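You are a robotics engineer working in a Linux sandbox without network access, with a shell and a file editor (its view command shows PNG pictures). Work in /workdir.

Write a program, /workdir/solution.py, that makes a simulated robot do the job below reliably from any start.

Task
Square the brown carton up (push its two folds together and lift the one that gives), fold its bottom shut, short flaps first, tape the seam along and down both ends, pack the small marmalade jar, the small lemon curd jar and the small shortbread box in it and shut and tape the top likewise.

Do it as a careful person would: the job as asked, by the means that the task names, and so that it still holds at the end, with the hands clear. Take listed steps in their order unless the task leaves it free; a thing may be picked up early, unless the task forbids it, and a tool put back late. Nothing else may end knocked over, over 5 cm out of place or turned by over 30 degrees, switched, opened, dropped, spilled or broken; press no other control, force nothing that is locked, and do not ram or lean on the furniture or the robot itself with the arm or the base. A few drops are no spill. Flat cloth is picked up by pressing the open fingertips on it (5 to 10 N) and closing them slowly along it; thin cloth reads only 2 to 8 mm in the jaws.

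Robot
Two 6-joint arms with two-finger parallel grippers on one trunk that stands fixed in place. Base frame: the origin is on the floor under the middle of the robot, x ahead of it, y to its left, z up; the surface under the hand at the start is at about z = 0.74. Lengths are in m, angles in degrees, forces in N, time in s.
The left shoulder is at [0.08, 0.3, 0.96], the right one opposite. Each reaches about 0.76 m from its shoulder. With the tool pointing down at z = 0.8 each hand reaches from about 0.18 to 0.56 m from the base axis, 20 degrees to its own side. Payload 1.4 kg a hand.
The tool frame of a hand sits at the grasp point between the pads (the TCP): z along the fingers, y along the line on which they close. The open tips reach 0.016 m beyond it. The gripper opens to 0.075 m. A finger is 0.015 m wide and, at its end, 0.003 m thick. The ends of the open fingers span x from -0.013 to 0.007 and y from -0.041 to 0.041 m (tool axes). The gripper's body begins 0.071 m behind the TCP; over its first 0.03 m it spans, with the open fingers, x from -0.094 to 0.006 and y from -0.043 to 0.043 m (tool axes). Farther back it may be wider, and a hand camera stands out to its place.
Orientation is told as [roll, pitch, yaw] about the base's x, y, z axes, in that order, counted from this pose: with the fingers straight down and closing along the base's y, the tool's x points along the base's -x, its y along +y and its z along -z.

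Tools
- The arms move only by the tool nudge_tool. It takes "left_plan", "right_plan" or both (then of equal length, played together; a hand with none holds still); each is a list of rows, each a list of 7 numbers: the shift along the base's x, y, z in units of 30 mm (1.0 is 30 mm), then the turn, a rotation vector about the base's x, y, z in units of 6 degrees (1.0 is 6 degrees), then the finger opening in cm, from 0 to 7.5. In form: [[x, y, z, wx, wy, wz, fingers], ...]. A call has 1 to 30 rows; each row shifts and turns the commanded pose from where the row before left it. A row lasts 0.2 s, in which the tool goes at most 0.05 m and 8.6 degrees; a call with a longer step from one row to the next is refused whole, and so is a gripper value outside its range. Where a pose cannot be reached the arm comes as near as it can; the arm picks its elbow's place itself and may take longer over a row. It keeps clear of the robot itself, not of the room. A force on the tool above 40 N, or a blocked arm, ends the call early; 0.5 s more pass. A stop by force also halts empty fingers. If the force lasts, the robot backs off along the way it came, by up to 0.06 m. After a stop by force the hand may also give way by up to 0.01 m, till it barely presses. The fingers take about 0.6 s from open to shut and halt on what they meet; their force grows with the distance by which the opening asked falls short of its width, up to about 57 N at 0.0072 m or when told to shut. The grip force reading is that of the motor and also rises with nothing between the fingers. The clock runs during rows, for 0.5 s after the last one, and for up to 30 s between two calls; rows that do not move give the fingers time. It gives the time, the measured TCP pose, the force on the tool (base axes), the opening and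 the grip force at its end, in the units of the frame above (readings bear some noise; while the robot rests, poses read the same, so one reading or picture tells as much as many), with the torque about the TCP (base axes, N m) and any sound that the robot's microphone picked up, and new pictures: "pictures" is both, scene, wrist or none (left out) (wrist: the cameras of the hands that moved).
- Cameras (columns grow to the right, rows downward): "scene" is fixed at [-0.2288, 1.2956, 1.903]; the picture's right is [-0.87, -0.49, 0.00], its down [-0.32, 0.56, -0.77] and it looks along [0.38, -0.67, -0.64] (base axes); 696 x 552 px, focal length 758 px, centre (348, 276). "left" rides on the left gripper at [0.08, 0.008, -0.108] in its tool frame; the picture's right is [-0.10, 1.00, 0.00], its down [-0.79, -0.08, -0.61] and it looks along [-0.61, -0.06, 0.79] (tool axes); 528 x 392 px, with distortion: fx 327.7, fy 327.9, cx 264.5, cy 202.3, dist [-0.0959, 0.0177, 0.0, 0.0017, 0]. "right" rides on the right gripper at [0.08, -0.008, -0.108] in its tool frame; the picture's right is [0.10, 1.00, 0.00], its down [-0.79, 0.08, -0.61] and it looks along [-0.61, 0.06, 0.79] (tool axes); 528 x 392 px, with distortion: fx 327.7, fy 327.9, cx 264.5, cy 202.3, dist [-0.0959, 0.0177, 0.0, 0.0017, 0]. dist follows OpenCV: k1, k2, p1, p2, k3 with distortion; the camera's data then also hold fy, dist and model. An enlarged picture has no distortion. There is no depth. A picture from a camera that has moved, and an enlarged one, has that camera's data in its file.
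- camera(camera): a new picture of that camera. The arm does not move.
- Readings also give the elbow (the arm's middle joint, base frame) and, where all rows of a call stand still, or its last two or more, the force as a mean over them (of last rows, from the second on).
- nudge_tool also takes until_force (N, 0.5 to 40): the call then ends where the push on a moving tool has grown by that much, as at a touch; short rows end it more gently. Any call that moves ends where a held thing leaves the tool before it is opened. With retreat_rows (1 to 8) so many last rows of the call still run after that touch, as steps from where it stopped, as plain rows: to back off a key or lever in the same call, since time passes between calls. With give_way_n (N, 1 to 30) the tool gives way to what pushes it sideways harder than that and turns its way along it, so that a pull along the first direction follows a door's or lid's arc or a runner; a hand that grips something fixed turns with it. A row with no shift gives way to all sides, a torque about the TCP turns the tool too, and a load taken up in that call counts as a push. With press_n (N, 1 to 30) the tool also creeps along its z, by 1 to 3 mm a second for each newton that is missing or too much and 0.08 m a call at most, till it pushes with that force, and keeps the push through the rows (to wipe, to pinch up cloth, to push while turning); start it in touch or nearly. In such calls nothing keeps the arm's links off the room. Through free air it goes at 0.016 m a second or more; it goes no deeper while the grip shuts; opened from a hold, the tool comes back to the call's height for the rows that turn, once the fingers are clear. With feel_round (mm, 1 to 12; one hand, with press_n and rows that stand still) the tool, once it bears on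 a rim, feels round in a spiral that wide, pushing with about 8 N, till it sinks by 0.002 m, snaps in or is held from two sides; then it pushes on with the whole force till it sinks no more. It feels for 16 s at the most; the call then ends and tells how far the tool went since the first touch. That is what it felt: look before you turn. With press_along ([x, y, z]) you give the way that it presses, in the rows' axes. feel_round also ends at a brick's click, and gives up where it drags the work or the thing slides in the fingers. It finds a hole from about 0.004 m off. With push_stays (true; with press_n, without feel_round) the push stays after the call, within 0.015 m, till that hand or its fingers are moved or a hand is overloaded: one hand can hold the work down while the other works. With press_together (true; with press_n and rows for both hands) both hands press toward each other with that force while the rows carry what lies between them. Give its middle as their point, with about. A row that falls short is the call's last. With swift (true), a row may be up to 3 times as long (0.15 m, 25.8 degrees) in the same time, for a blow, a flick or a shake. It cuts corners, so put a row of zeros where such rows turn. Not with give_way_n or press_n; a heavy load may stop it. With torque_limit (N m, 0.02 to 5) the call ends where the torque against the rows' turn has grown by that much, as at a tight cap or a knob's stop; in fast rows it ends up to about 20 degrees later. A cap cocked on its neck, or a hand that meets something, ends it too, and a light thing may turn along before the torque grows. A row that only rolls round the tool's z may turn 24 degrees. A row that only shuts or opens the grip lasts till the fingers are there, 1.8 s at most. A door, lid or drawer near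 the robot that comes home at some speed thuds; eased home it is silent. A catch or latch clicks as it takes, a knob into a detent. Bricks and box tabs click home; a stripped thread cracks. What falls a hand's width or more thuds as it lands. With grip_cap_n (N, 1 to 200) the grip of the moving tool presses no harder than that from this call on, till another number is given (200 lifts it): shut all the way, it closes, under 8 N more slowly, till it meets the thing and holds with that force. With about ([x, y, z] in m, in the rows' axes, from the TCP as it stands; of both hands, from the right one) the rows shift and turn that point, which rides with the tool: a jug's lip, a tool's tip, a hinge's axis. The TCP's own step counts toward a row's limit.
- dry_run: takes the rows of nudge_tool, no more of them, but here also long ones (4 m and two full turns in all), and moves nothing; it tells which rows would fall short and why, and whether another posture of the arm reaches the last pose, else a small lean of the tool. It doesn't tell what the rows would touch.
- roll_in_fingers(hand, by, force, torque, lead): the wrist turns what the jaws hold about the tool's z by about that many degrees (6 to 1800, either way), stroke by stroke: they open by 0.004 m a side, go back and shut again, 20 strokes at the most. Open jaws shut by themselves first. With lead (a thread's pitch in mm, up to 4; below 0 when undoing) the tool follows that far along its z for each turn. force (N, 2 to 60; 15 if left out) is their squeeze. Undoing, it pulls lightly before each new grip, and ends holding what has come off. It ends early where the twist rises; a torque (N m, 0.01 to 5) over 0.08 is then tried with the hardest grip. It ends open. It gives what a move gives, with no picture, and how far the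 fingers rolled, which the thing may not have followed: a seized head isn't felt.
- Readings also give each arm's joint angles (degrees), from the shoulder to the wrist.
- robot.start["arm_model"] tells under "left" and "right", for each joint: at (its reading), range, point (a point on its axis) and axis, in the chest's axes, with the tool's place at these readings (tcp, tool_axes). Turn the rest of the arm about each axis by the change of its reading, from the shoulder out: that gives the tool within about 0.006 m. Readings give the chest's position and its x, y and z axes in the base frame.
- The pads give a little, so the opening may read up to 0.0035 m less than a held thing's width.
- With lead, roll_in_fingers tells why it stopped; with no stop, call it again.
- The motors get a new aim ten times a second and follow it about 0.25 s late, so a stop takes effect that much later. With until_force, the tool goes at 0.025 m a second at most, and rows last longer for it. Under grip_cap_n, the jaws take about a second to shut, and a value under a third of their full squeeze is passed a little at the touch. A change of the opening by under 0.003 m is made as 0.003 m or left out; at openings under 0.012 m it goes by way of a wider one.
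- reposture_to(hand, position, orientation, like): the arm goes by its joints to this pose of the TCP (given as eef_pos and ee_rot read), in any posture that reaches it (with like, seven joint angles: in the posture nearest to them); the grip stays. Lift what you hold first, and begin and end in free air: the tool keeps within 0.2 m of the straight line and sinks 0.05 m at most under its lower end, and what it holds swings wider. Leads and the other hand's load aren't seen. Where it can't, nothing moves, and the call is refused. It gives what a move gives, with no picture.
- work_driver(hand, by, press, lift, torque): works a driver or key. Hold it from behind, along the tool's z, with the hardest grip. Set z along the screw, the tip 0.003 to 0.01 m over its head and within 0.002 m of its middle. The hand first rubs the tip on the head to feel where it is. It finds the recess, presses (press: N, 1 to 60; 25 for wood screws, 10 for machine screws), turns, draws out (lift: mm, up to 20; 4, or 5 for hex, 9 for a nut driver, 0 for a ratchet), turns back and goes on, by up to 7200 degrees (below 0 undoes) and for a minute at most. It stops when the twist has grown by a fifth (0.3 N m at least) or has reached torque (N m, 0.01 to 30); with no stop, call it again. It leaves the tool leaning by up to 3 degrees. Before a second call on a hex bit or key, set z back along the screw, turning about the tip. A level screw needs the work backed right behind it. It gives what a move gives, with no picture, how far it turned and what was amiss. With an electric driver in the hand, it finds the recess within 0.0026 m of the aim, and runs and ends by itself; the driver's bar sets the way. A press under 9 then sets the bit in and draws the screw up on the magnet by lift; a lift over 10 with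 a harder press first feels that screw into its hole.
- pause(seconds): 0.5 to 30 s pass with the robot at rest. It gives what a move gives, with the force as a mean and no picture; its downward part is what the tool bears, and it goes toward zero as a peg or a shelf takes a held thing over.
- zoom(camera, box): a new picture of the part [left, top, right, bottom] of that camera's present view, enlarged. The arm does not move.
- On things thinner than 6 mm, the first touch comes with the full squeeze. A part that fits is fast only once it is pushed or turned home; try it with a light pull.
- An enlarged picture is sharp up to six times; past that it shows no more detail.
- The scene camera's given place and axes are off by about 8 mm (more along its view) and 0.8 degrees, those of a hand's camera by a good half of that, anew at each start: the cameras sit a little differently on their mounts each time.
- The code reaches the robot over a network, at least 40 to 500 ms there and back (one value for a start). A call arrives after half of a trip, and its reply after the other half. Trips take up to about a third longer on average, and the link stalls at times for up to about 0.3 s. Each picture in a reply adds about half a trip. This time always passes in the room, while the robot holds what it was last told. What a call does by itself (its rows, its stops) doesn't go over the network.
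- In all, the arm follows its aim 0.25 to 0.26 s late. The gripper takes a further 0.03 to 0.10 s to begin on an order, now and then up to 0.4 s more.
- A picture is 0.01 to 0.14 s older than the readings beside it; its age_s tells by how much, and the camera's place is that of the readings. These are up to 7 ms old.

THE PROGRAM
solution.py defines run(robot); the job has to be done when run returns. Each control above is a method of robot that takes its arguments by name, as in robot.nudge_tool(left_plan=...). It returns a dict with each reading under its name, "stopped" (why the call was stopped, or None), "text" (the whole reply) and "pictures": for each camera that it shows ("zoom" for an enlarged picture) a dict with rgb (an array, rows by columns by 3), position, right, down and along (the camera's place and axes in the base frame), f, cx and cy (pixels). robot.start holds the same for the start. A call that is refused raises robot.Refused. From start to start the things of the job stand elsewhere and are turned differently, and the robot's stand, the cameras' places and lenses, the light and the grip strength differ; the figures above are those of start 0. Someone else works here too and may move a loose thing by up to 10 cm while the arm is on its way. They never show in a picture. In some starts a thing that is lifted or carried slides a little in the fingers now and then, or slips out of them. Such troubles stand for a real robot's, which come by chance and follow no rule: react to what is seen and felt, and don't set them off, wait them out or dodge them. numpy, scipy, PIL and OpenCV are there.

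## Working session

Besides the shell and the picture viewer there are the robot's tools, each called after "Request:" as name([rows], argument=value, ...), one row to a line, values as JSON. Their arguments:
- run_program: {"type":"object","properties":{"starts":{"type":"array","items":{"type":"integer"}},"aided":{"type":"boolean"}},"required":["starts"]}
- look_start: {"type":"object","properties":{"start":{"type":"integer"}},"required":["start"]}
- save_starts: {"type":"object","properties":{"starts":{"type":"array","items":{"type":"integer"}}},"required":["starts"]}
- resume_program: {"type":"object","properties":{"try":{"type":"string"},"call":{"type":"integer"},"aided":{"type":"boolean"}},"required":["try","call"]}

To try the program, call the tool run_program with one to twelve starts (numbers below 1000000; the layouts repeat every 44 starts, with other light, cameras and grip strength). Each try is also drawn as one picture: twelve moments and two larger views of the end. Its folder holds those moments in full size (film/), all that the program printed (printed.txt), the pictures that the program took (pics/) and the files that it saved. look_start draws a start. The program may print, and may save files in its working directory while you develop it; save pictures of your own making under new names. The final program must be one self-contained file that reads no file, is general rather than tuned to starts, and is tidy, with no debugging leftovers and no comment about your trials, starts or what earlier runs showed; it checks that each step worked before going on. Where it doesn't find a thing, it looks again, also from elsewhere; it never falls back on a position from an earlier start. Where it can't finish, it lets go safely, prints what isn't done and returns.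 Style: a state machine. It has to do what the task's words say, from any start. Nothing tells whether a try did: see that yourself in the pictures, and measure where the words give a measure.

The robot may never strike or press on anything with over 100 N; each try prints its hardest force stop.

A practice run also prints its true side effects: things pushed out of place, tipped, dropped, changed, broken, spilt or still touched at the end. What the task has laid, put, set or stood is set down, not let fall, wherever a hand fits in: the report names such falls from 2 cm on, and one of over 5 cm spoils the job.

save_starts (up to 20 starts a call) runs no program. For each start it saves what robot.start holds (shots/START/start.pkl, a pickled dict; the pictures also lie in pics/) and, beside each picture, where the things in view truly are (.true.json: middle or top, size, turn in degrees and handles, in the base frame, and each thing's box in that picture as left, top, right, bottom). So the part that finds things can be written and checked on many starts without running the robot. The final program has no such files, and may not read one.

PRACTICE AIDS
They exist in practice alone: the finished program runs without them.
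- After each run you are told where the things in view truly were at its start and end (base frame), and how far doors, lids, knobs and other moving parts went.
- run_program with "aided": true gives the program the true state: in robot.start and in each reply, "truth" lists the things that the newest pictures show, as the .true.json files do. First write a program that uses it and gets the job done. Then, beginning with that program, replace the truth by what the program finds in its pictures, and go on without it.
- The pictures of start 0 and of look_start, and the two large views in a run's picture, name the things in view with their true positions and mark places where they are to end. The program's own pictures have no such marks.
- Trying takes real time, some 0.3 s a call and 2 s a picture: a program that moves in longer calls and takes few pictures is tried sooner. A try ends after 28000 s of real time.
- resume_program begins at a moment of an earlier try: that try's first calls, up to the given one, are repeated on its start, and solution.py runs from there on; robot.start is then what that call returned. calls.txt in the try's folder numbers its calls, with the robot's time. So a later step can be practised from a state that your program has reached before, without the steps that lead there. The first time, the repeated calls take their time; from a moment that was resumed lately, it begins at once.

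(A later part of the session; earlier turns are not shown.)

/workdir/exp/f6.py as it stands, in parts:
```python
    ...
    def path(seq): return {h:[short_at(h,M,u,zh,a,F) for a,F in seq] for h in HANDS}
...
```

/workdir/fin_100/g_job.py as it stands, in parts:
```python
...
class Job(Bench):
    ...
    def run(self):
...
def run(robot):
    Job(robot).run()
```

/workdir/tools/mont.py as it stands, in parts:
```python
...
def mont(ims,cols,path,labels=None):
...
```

Request:
run_program(starts=[54,56,57,58])

```text
start 54: the program ran to its end; ended at 1177 s after 640 calls; force stops 0; side effects: none; picture: runs/100_start54/film.png
truly, at the start (base frame, m): brown carton middle [0.44, 0.08, 0.742], turned -89.0 degrees; small marmalade jar middle [0.542, 0.333, 0.771], turned -133.0 degrees; brown carton inside top [0.4, 0.079, 0.813], turned -89.0 degrees; small lemon curd jar middle [0.637, -0.038, 0.771], turned 111.0 degrees; small shortbread box middle [0.524, -0.236, 0.76], turned 161.0 degrees; brown carton left bottom flap middle [0.362, 0.108, 0.748], turned to 0.0 degrees (shut 90.0, open 0.0); brown carton front bottom flap middle [0.358, 0.078, 0.742], turned to 0.0 degrees (shut 90.0, open 0.0); brown carton left wall middle [0.439, 0.11, 0.748], turned to 2.0 degrees (shut 90.0, open 0.0); brown carton left top flap middle [0.516, 0.111, 0.748], turned to 0.0 degrees (shut 90.0, open 0.0); brown carton back bottom flap middle [0.361, -0.062, 0.751], turned to 0.0 degrees (shut 90.0, open 0.0); brown carton front top flap middle [0.521, 0.081, 0.742], turned to 0.0 degrees (shut 90.0, open 0.0); brown carton back wall middle [0.442, -0.06, 0.751], turned to 178.0 degrees (shut 90.0, open 0.0); red tape gun middle [0.561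, -0.406, 0.769], turned 3.0 degrees; brown carton right bottom flap middle [0.366, -0.092, 0.744], turned to -0.0 degrees (shut 90.0, open 0.0); brown carton right wall middle [0.443, -0.09, 0.744], turned to 2.0 degrees (shut 90.0, open 0.0); brown carton back top flap middle [0.524, -0.058, 0.751], turned to 0.0 degrees (shut 90.0, open 0.0)
truly, at the end (base frame, m): brown carton middle [0.46, -0.03, 0.787], turned -71.0 degrees; red tape gun middle [0.402, -0.433, 0.769], turned 60.0 degrees; brown carton right wall middle [0.424, -0.148, 0.787], turned to 91.7 degrees (shut 90.0, open 0.0); brown carton right top flap middle [0.414, -0.114, 0.827], turned to 93.6 degrees (shut 90.0, open 0.0); brown carton back top flap middle [0.356, -0.062, 0.833], turned to 90.4 degrees (shut 90.0, open 0.0); brown carton back wall middle [0.323, -0.073, 0.787], turned to 88.3 degrees (shut 90.0, open 0.0); brown carton left wall middle [0.358, 0.044, 0.787], turned to 91.7 degrees (shut 90.0, open 0.0); brown carton front top flap middle [0.426, -0.042, 0.833], turned to 90.3 degrees (shut 90.0, open 0.0); brown carton left top flap middle [0.369, 0.01, 0.829], turned to 90.0 degrees (shut 90.0, open 0.0)
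truly, parts that move: brown carton left bottom flap turns from 90 (shut) to 0 (open) degrees: 0 at the start, 0 to 170.1 on the way, 89.7 at the end; brown carton front bottom flap turns from 90 (shut) to 0 (open) degrees: 0 at the start, -1.5 to 90.4 on the way, 90 at the end; brown carton left wall turns from 90 (shut) to 0 (open) degrees: 2 at the start, 2 to 135 on the way, 91.7 at the end; brown carton left top flap turns from 90 (shut) to 0 (open) degrees: 0 at the start, 0 to 105.2 on the way, 90 at the end; brown carton back bottom flap turns from 90 (shut) to 0 (open) degrees: 0 at the start, -12.8 to 90.4 on the way, 90 at the end; brown carton front top flap turns from 90 (shut) to 0 (open) degrees: 0 at the start, -1.5 to 90.4 on the way, 90.3 at the end; brown carton back wall turns from 90 (shut) to 0 (open) degrees: 178 at the start, 45 to 178 on the way, 88.3 at the end; brown carton right bottom flap turns from 90 (shut) to 0 (open) degrees: -0 at the start, -0 to 109.3 on the way, 89.7 at the end
tape: the tape has not taken on the carton's top
take_gun: stopped in row 1 (right hand): the held thing left the tool
tape: the tape has not taken on the carton's top
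take_gun: stopped in row 1 (right hand): the held thing left the tool
return_gun: the tape gun is not between the fingers
return_gun: the tape gun is not between the fingers
return_gun: the tape gun is not between the fingers
return_gun: the tape gun is not between the fingers
return_gun: the tape gun is not between the fingers
Not done: put the tape gun back

start 56: the program ran to its end; ended at 479 s after 287 calls; force stops 0; side effects: none; picture: runs/100_start56/film.png
truly, at the start (base frame, m): brown carton middle [0.393, 0.183, 0.742], turned -102.0 degrees; small marmalade jar middle [0.415, 0.424, 0.771], turned 104.0 degrees; brown carton inside top [0.354, 0.191, 0.813], turned -102.0 degrees; small lemon curd jar middle [0.696, 0.32, 0.771], turned -48.0 degrees; small shortbread box middle [0.445, -0.199, 0.76], turned 0.0 degrees; brown carton back bottom flap middle [0.285, 0.063, 0.751], turned to 0.0 degrees (shut 90.0, open 0.0); brown carton right bottom flap middle [0.283, 0.033, 0.744], turned to -0.0 degrees (shut 90.0, open 0.0); brown carton back wall middle [0.365, 0.046, 0.751], turned to 178.0 degrees (shut 90.0, open 0.0); brown carton right wall middle [0.358, 0.017, 0.744], turned to 2.0 degrees (shut 90.0, open 0.0); brown carton right top flap middle [0.434, 0.001, 0.744], turned to -0.0 degrees (shut 90.0, open 0.0); brown carton back top flap middle [0.444, 0.03, 0.751], turned to 0.0 degrees (shut 90.0, open 0.0); brown carton left bottom flap middle [0.323, 0.229, 0.748], turned to 0.0 degrees (shut 90.0, open 0.0); brown carton front bottom flap middle [0.313, 0.2, 0.742], turned to 0.0 degrees (shut 90.0, open 0.0); brown carton left wall middle [0.399, 0.213, 0.748], turned to 2.0 degrees (shut 90.0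, open 0.0); brown carton front top flap middle [0.473, 0.167, 0.742], turned to 0.0 degrees (shut 90.0, open 0.0); brown carton left top flap middle [0.475, 0.197, 0.748], turned to 0.0 degrees (shut 90.0, open 0.0)
truly, at the end (base frame, m): brown carton middle [0.307, -0.068, 0.856], turned -74.0 degrees; small marmalade jar middle [0.415, 0.424, 0.771], turned 104.0 degrees; brown carton inside top [0.376, -0.048, 0.896], turned -74.0 degrees; small lemon curd jar middle [0.696, 0.32, 0.771], turned -48.0 degrees; small shortbread box middle [0.508, -0.417, 0.76], turned 61.0 degrees; red tape gun middle [0.361, -0.423, 0.769], turned 70.0 degrees; brown carton right wall middle [0.404, -0.147, 0.856], turned to 89.2 degrees (shut 90.0, open 0.0); brown carton right bottom flap middle [0.395, -0.113, 0.9], turned to 86.1 degrees (shut 90.0, open 0.0); brown carton right top flap middle [0.404, -0.146, 0.779], turned to 1.1 degrees (shut 90.0, open 0.0); brown carton front bottom flap middle [0.333, -0.061, 0.925], turned to 50.0 degrees (shut 90.0, open 0.0); brown carton left wall middle [0.348, 0.049, 0.856], turned to 89.2 degrees (shut 90.0, open 0.0); brown carton front top flap middle [0.311, -0.067, 0.775], turned to 6.3 degrees (shut 90.0, open 0.0); brown carton back bottom flap middle [0.426, -0.036, 0.931], turned to 35.6 degrees (shut 90.0, open 0.0); brown carton left bottom flap middle [0.358, 0.014, 0.895], turned to 95.0 degrees (shut 90.0, open 0.0); brown carton left top flap middle [0.348, 0.049, 0.779], turned to -0.5 degrees (shut 90.0, open 0.0); brown carton back wall middle [0.446, -0.03, 0.856], turned to 90.8 degrees (shut 90.0, open 0.0)
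truly, parts that move: brown carton back bottom flap turns from 90 (shut) to 0 (open) degrees: 0 at the start, -13.6 to 90.2 on the way, 35.6 at the end; brown carton right bottom flap turns from 90 (shut) to 0 (open) degrees: -0 at the start, -0 to 106.7 on the way, 86.1 at the end; brown carton back wall turns from 90 (shut) to 0 (open) degrees: 178 at the start, 45 to 178 on the way, 90.8 at the end; brown carton right wall turns from 90 (shut) to 0 (open) degrees: 2 at the start, 2 to 135 on the way, 89.2 at the end; brown carton right top flap turns from 90 (shut) to 0 (open) degrees: -0 at the start, -0 to 1.2 on the way, 1.1 at the end; brown carton back top flap turns from 90 (shut) to 0 (open) degrees: 0 at the start, -20.9 to 11 on the way, -7.6 at the end; brown carton left bottom flap turns from 90 (shut) to 0 (open) degrees: 0 at the start, 0 to 169.3 on the way, 95 at the end; brown carton front bottom flap turns from 90 (shut) to 0 (open) degrees: 0 at the start, -1.5 to 90.4 on the way, 50 at the end
fold_long: the long flaps are not both down
fold_long: the back flap does not go down
fold_long: the back flap does not go down
fold_long: the back flap does not go down
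fold_long: the front flap does not go down
Not done: shut and tape the bottom; pack the shortbread box; pack the lemon curd jar; pack the marmalade jar; shut and tape the top; put the tape gun back

start 57: the program ran to its end; ended at 1004 s after 577 calls; force stops 0; side effects: none; picture: runs/100_start57/film.png
truly, at the start (base frame, m): brown carton middle [0.38, 0.044, 0.742], turned -83.0 degrees; small marmalade jar middle [0.598, 0.292, 0.771], turned 4.0 degrees; brown carton inside top [0.341, 0.04, 0.813], turned -83.0 degrees; small lemon curd jar middle [0.467, 0.208, 0.771], turned 117.0 degrees; small shortbread box middle [0.625, -0.11, 0.76], turned -59.0 degrees; brown carton back bottom flap middle [0.316, -0.104, 0.751], turned to 0.0 degrees (shut 90.0, open 0.0); brown carton front bottom flap middle [0.299, 0.035, 0.742], turned to 0.0 degrees (shut 90.0, open 0.0); brown carton right bottom flap middle [0.324, -0.134, 0.744], turned to -0.0 degrees (shut 90.0, open 0.0); brown carton left bottom flap middle [0.3, 0.065, 0.748], turned to 0.0 degrees (shut 90.0, open 0.0); brown carton back wall middle [0.397, -0.094, 0.751], turned to 178.0 degrees (shut 90.0, open 0.0); brown carton right wall middle [0.401, -0.125, 0.744], turned to 2.0 degrees (shut 90.0, open 0.0); brown carton left wall middle [0.376, 0.074, 0.748], turned to 2.0 degrees (shut 90.0, open 0.0); brown carton back top flap middle [0.478, -0.085, 0.751], turned to 0.0 degrees (shut 90.0, open 0.0); brown carton right top flap middle [0.478, -0.115, 0.744], turned to -0.0 degrees (shut 90.0, open 0.0); brown carton front top flap middle [0.461, 0.054, 0.742], turned to 0.0 degrees (shut 90.0, open 0.0); brown carton left top flap middle [0.453, 0.084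, 0.748], turned to 0.0 degrees (shut 90.0, open 0.0)
truly, at the end (base frame, m): brown carton middle [0.455, -0.024, 0.787], turned -69.0 degrees; red tape gun middle [0.458, -0.343, 0.769], turned -10.0 degrees; brown carton right wall middle [0.424, -0.142, 0.787], turned to 92.2 degrees (shut 90.0, open 0.0); brown carton right top flap middle [0.413, -0.109, 0.826], turned to 94.6 degrees (shut 90.0, open 0.0); brown carton back top flap middle [0.353, -0.058, 0.833], turned to 90.3 degrees (shut 90.0, open 0.0); brown carton back wall middle [0.32, -0.071, 0.787], turned to 87.8 degrees (shut 90.0, open 0.0); brown carton left wall middle [0.35, 0.047, 0.787], turned to 92.2 degrees (shut 90.0, open 0.0); brown carton front top flap middle [0.422, -0.037, 0.833], turned to 90.3 degrees (shut 90.0, open 0.0); brown carton left top flap middle [0.362, 0.014, 0.829], turned to 90.0 degrees (shut 90.0, open 0.0)
truly, parts that move: brown carton back bottom flap turns from 90 (shut) to 0 (open) degrees: 0 at the start, -18.6 to 90.3 on the way, 90 at the end; brown carton front bottom flap turns from 90 (shut) to 0 (open) degrees: 0 at the start, -1.5 to 90.4 on the way, 90 at the end; brown carton right bottom flap turns from 90 (shut) to 0 (open) degrees: -0 at the start, -0 to 113.9 on the way, 89.7 at the end; brown carton left bottom flap turns from 90 (shut) to 0 (open) degrees: 0 at the start, 0 to 169.8 on the way, 89.7 at the end; brown carton back wall turns from 90 (shut) to 0 (open) degrees: 178 at the start, 45 to 178 on the way, 87.8 at the end; brown carton right wall turns from 90 (shut) to 0 (open) degrees: 2 at the start, 2 to 135 on the way, 92.2 at the end; brown carton left wall turns from 90 (shut) to 0 (open) degrees: 2 at the start, 2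 to 135 on the way, 92.2 at the end; brown carton back top flap turns from 90 (shut) to 0 (open) degrees: 0 at the start, -12.1 to 90.3 on the way, 90.3 at the end
pack: the shortbread box is not between the fingers
pack: the marmalade jar is not between the fingers
Done.

start 58: the program ran to its end; ended at 924 s after 623 calls; force stops 1, the hardest at 40 N; side effects: none; picture: runs/100_start58/film.png
truly, at the start (base frame, m): brown carton middle [0.282, 0.063, 0.742], turned -118.0 degrees; small marmalade jar middle [0.257, 0.288, 0.771], turned 12.0 degrees; brown carton inside top [0.247, 0.082, 0.813], turned -118.0 degrees; small lemon curd jar middle [0.375, 0.282, 0.771], turned -25.0 degrees; small shortbread box middle [0.47, -0.231, 0.76], turned -174.0 degrees; brown carton back wall middle [0.216, -0.06, 0.751], turned to 178.0 degrees (shut 90.0, open 0.0); brown carton back top flap middle [0.287, -0.099, 0.751], turned to 0.0 degrees (shut 90.0, open 0.0); brown carton back bottom flap middle [0.144, -0.022, 0.751], turned to 0.0 degrees (shut 90.0, open 0.0); brown carton front top flap middle [0.354, 0.024, 0.742], turned to 0.0 degrees (shut 90.0, open 0.0); brown carton left wall middle [0.296, 0.089, 0.748], turned to 2.0 degrees (shut 90.0, open 0.0); brown carton left top flap middle [0.364, 0.052, 0.748], turned to 0.0 degrees (shut 90.0, open 0.0); brown carton front bottom flap middle [0.21, 0.101, 0.742], turned to 0.0 degrees (shut 90.0, open 0.0); brown carton left bottom flap middle [0.228, 0.126, 0.748], turned to 0.0 degrees (shut 90.0, open 0.0); carton leaflet middle [0.61, 0.063, 0.873], turned -107.0 degrees; red tape gun middle [0.426, -0.386, 0.769], turned 9.0 degrees
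truly, at the end (base frame, m): brown carton middle [0.274, 0.05, 0.856], turned -104.0 degrees; small marmalade jar middle [0.253, 0.365, 0.771], turned -16.0 degrees; brown carton inside top [0.344, 0.033, 0.896], turned -104.0 degrees; small lemon curd jar middle [0.37, 0.37, 0.771], turned -24.0 degrees; small shortbread box middle [0.496, -0.441, 0.76], turned -120.0 degrees; red tape gun middle [0.387, -0.418, 0.769], turned 72.0 degrees; brown carton left wall middle [0.369, 0.131, 0.856], turned to 89.7 degrees (shut 90.0, open 0.0); brown carton left top flap middle [0.369, 0.131, 0.779], turned to 0.0 degrees (shut 90.0, open 0.0); brown carton left bottom flap middle [0.36, 0.096, 0.896], turned to 93.5 degrees (shut 90.0, open 0.0); brown carton right wall middle [0.319, -0.067, 0.856], turned to 89.7 degrees (shut 90.0, open 0.0); brown carton right bottom flap middle [0.328, -0.032, 0.9], turned to 87.1 degrees (shut 90.0, open 0.0); brown carton front bottom flap middle [0.302, 0.043, 0.924], turned to 53.2 degrees (shut 90.0, open 0.0); brown carton front top flap middle [0.275, 0.05, 0.775], turned to 1.2 degrees (shut 90.0, open 0.0); brown carton back bottom flap middle [0.386, 0.021, 0.924], turned to 52.0 degrees (shut 90.0, open 0.0); brown carton back wall middle [0.413, 0.014, 0.856], turned to 90.3 degrees (shut 90.0, open 0.0)
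truly, parts that move: brown carton back wall turns from 90 (shut) to 0 (open) degrees: 178 at the start, 45 to 178 on the way, 90.3 at the end; brown carton back top flap turns from 90 (shut) to 0 (open) degrees: 0 at the start, -6.7 to 2.3 on the way, 0.5 at the end; brown carton back bottom flap turns from 90 (shut) to 0 (open) degrees: 0 at the start, -30.8 to 90.4 on the way, 52 at the end; brown carton front top flap turns from 90 (shut) to 0 (open) degrees: 0 at the start, -0.2 to 3.4 on the way, 1.2 at the end; brown carton left wall turns from 90 (shut) to 0 (open) degrees: 2 at the start, 2 to 135 on the way, 89.7 at the end; brown carton left top flap turns from 90 (shut) to 0 (open) degrees: 0 at the start, 0 to 0 on the way, 0 at the end; brown carton front bottom flap turns from 90 (shut) to 0 (open) degrees: 0 at the start, -1.5 to 90.4 on the way, 53.2 at the end; brown carton left bottom flap turns from 90 (shut) to 0 (open) degrees: 0 at the start, 0 to 167.8 on the way, 93.5 at the end
drag_flat: stopped in row 5 (right hand): the force on the tool passed its limit at 40 N (the readings are from after the stop)
tape: the tape has not taken on the carton's top
tape: the tape has not taken on the carton's top
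fold_right: the left hand has not got the flap
fold_right: the left hand has not got the flap
fold_right: the left hand has not got the flap
fold_right: the left hand has not got the flap
fold_right: the left hand has not got the flap
Not done: shut and tape the bottom; pack the shortbread box; pack the lemon curd jar; pack the marmalade jar; shut and tape the top; put the tape gun back
```

```bash
cd /workdir; ls runs/100_start54/pics | tail -32 | grep png | tr '\n' ' '; tail -32 runs/100_start54/calls.txt | cut -c1-150; python3 - <<'E'
import cv2,glob,sys,os
sys.path.insert(0,'/workdir/tools')
from mont import mont
def last(run,n,step=1):
    fs=sorted(glob.glob(f'runs/{run}/pics/*.png'),key=lambda f:int(os.path.basename(f).split('_')[0]))[-n::step]
    out=[]
    for f in fs:
        im=cv2.imread(f)[...,::-1].copy(); cv2.putText(im,run[-2:]+' '+os.path.basename(f)[:-4],(5,25),0,.9,(255,255,0),2); out.append(cv2.resize(im,None,fx=.65,fy=.65))
    return out
ims=last('100_start54',4)+last('100_start58',4)+last('100_start56',4)
for r in ('100_start57','100_start54','098_start48','098_start53'):
    f=cv2.imread(f'runs/{r}/film.png')[600:,:640,::-1]; ims.append(cv2.resize(f[:,60:580],(343,255)))
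mont(ims,4,'view/m.png')
E
sed -n '/def return_gun/,/def take_stock/p;/def take_gun/,/def tape/p;/def pinch(/,/def hold_back_flap/p;/def fold_right/,/def fold_front/p;/def fold_long/,/def true_up/p' fin/g_job.py
```

```text
655_right.png 660_left.png 661_right.png 663_right.png 665_right.png 668_right.png 672_left.png 673_right.png 675_right.png 677_right.png 680_right.png 684_left.png 685_right.png 687_right.png 689_right.png 692_right.png 609 1123.8 s camera
610 1125.7 s nudge_tool
611 1128.8 s nudge_tool
612 1129.0 s camera
613 1131.7 s nudge_tool
614 1134.6 s nudge_tool
615 1137.7 s nudge_tool
616 1137.9 s camera
617 1138.1 s camera
618 1141.8 s nudge_tool
619 1142.0 s camera
620 1143.8 s nudge_tool
621 1144.0 s camera
622 1145.9 s nudge_tool
623 1149.0 s nudge_tool
624 1149.2 s camera
625 1151.9 s nudge_tool
626 1154.8 s nudge_tool
627 1157.8 s nudge_tool
628 1158.0 s camera
629 1158.3 s camera
630 1162.0 s nudge_tool
631 1162.1 s camera
632 1164.0 s nudge_tool
633 1164.2 s camera
634 1166.0 s nudge_tool
635 1169.2 s nudge_tool
636 1169.4 s camera
637 1172.0 s nudge_tool
638 1175.0 s nudge_tool
639 1175.9 s nudge_tool
640 1176.8 s nudge_tool
    def pinch(self, hand):
        if not 0.001 < self.fingers(hand, 0) < 0.006:
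            self.fingers(hand, 5)
            raise Trouble(f"the {hand} hand has not got the flap")
        self.holding[hand] = "flap"

    def unpinch(self, hand, opening=6):
        self.move(loose=True, **{hand: self.goal(hand)})
        self.fingers(hand, opening)
        self.holding[hand] = None

    def plant(self):
        """Press the held carton down and draw it a little nearer, so that its front wall bears on the table too. The flap leans out."""
        along, across = self.box.frame()[:3, :2].T
        T = shifted(self.goal("right"), EZ * max(0, self.miss("right")[2] - 0.004))
        self.move(step=0.003, right=[(T, -EZ * 7), (shifted(turned(T, T[:3, 3], along, -3), -across * 0.006), -across * 2 - EZ * 7)])

    def lean_out(self, hand):
        """Lean the held back flap outward, so that the short flaps pass its edges. Drawing the packed carton leans it in."""
        frame = self.box.frame()
        self.move(step=0.004, **{hand: (turned(self.at(hand), apply(frame, EY * SHORT), frame[:3, 0], -8), -EZ * 4)})

    def hold_back_flap(self):
    def fold_right(self):
        """With the left hand holding the back flap, fold the right flap in and trap it under the back flap."""
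        box = self.box
        frame, first = box.back_frame(), box.flaps["back"] if box.flaps["back"] > 12 else 0.0

        def held(angle, down=5.0):
            return holding_back(angle), -EZ * down

        T = frame @ held(first)[0]
        self.travel(grip=5, settle=0.003, left=shifted(T, -0.06 * T[:3, 2]))
        self.move(step=0.02, left=T)
        self.pinch("left")
        if box.flaps["right"] < 75 or first < 25:
            box.place = self.folding_place() if not self.near(box.place, self.folding_place(), 0.02, 8) else vec(*frame[:2, 3], box.place[2])
            frame = box.frame()
            self.move(step=0.012, deg=3, left=placed(frame, [held(0, 2), held(0, 4)]))
            if box.depth == LOW:
                self.lean_out("left")
            box.flaps["back"] = 0.0
            self.see_box()
            seen, first = box.frame(), max(0.0, box.flaps["right"] - 10)
            self.travel(grip=0, settle=0.003, right=seen @ on_short_flap("right", first, gap=0.02)[0])
            self.move(step=0.015, right=placed(seen, [on_short_flap("right", a, min(a / 15, 2 + a / 35)) for a in np.linspace(first, 100, 8)]))
            self.move(step=0.012, left=placed(frame, [held(angle) for angle in (15, 30, 44)]))
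            self.move(right=[shifted(self.goal("right"), seen[:3, :3] @ way) for way in (vec(0, -0.015, 0.03), vec(0.01, -0.015, 0.085), vec(0.07, -0.08, 0.09))])
        box.place, box.flaps["back"], box.flaps["right"] = self.taping_place(), 40.0, 88.0
        self.pinch_frame = box.frame()
        beyond = shifted(self.pinch_frame, self.pinch_frame[:3, 0] * self.back_stroke())
        self.move(step=0.01, deg=3, left=placed(beyond, [held(44, 2.5), held(44)]))
        self.see_box()
        if box.flaps["right"] < 60 or box.flaps["back"] < 20:
            raise Trouble("the right flap is not held down")

    def back_stroke(self):
        return (0.006, 0.003, 0.009)[self.setbacks["fold_long"] % 3] * (self.box.depth == TALL)

    def fold_front(self):
    def fold_long(self):
        """Fold the front flap down with the right hand, then the back flap with the left, which ends up holding both."""
        box, frame = self.box, self.box.frame()
        across = frame[:3, 1]
        self.fold_front()
        eased_off = self.pinch_frame @ holding_back(25)
        self.move(step=0.012, left=(eased_off, -EZ))
        self.unpinch("left", 3)
        self.move(left=shifted(eased_off, -0.055 * eased_off[:3, 2]))
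        box.flaps.update(front=90.0, back=25.0)
        self.travel(grip=4.6, left=frame @ shifted(across_seam(22, gap=0.015), EZ * 0.02))
        self.move(left=frame @ across_seam(22, gap=0.01))
        self.settle(["left"], 0.003, 1)
        box.touch_up(self.view("left"))
        frame, front = box.frame(), self.goal("right")
        left = [(shifted(across_seam(angle, roll), -EY * sway), pushing("back", angle) * force)
                for angle, roll, sway, force in ((22, -10, 0, 0), (32, -10, 0.002, 2), (45, -10, 0.005, 5), (60, -10, 0.006, 7), (75, -10, 0.005, 9), (90, -8, 0.003, 11))]
        right = [(front, across * brace - EZ * force) for brace, force in ((0, 12), (0, 13), (2, 13), (2, 13), (1, 13), (0, 9))]
        self.move(step=0.012, left=placed(frame, left + [(across_seam(90), -EZ * 16)]), right=right)
        if abs(self.miss("left")[2]) > 0.014 or self.miss("left") @ across > 0.018:
            raise Trouble("the back flap does not go down")
        self.move(right=[front, shifted(front, EZ * 0.03), shifted(front, frame[:3, :3] @ vec(0.07, -0.03, 0.05))])
        self.move(deg=3, left=(frame @ across_seam(90, slant=42), -EZ * 15))
        box.flaps["back"], self.holding["left"] = 90.0, "seam"
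        self.see_box()
        if min(box.flaps["front"], box.flaps["back"]) < 70:
            raise Trouble("the long flaps are not both down")
        if box.depth == TALL:
            self.true_up()

    def true_up(self):
    def take_gun(self):
        """Pick the gun up and bring its roller near the carton's right end."""
        box, gun = self.box, self.gun
        if not self.takes(gun, [TAPING_GRIP]):
            return self.make_room()
        self.lift(gun, *self.takes(gun, [TAPING_GRIP])[0])
        self.move(right=eased("right", shifted(self.goal("right"), EZ * 0.08)))
        if not self.holding["left"]:
            self.see_box()
            T = box.frame() @ tip(vec(-0.075, 0, 0.004), leaning(EX, 38))
            self.travel(grip=4.6, left=shifted(T, EZ * 0.025))
            self.move(step=0.01, left=[(T, -EZ * 2), (T, -EZ * 14)])
            self.holding["left"] = "seam"
        self.travel(right=box.frame() @ taping(-0.17, -0.03, 5)[0])
        self.check_held(gun)

    def tape(self):
    def return_gun(self):
        """Put the gun back where it lay, changing the grip on the way, and see that it is there."""
        homes = [shifted(self.gun_home, vec(x, y, 0)) for y in (0, -0.012, 0.012, -0.024) for x in (0, -0.015, 0.015)]
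        self.shift([self.plan_shift(self.gun, CARRYING_GRIPS, homes.copy) or self.plan_gun([TAPING_GRIP], CARRYING_GRIPS[0], [])])
        self.find(self.gun, self.look(self.gun.pose[:3, 3], ["right"], (65, 55)), ["right"])

    def take_stock(self):
```

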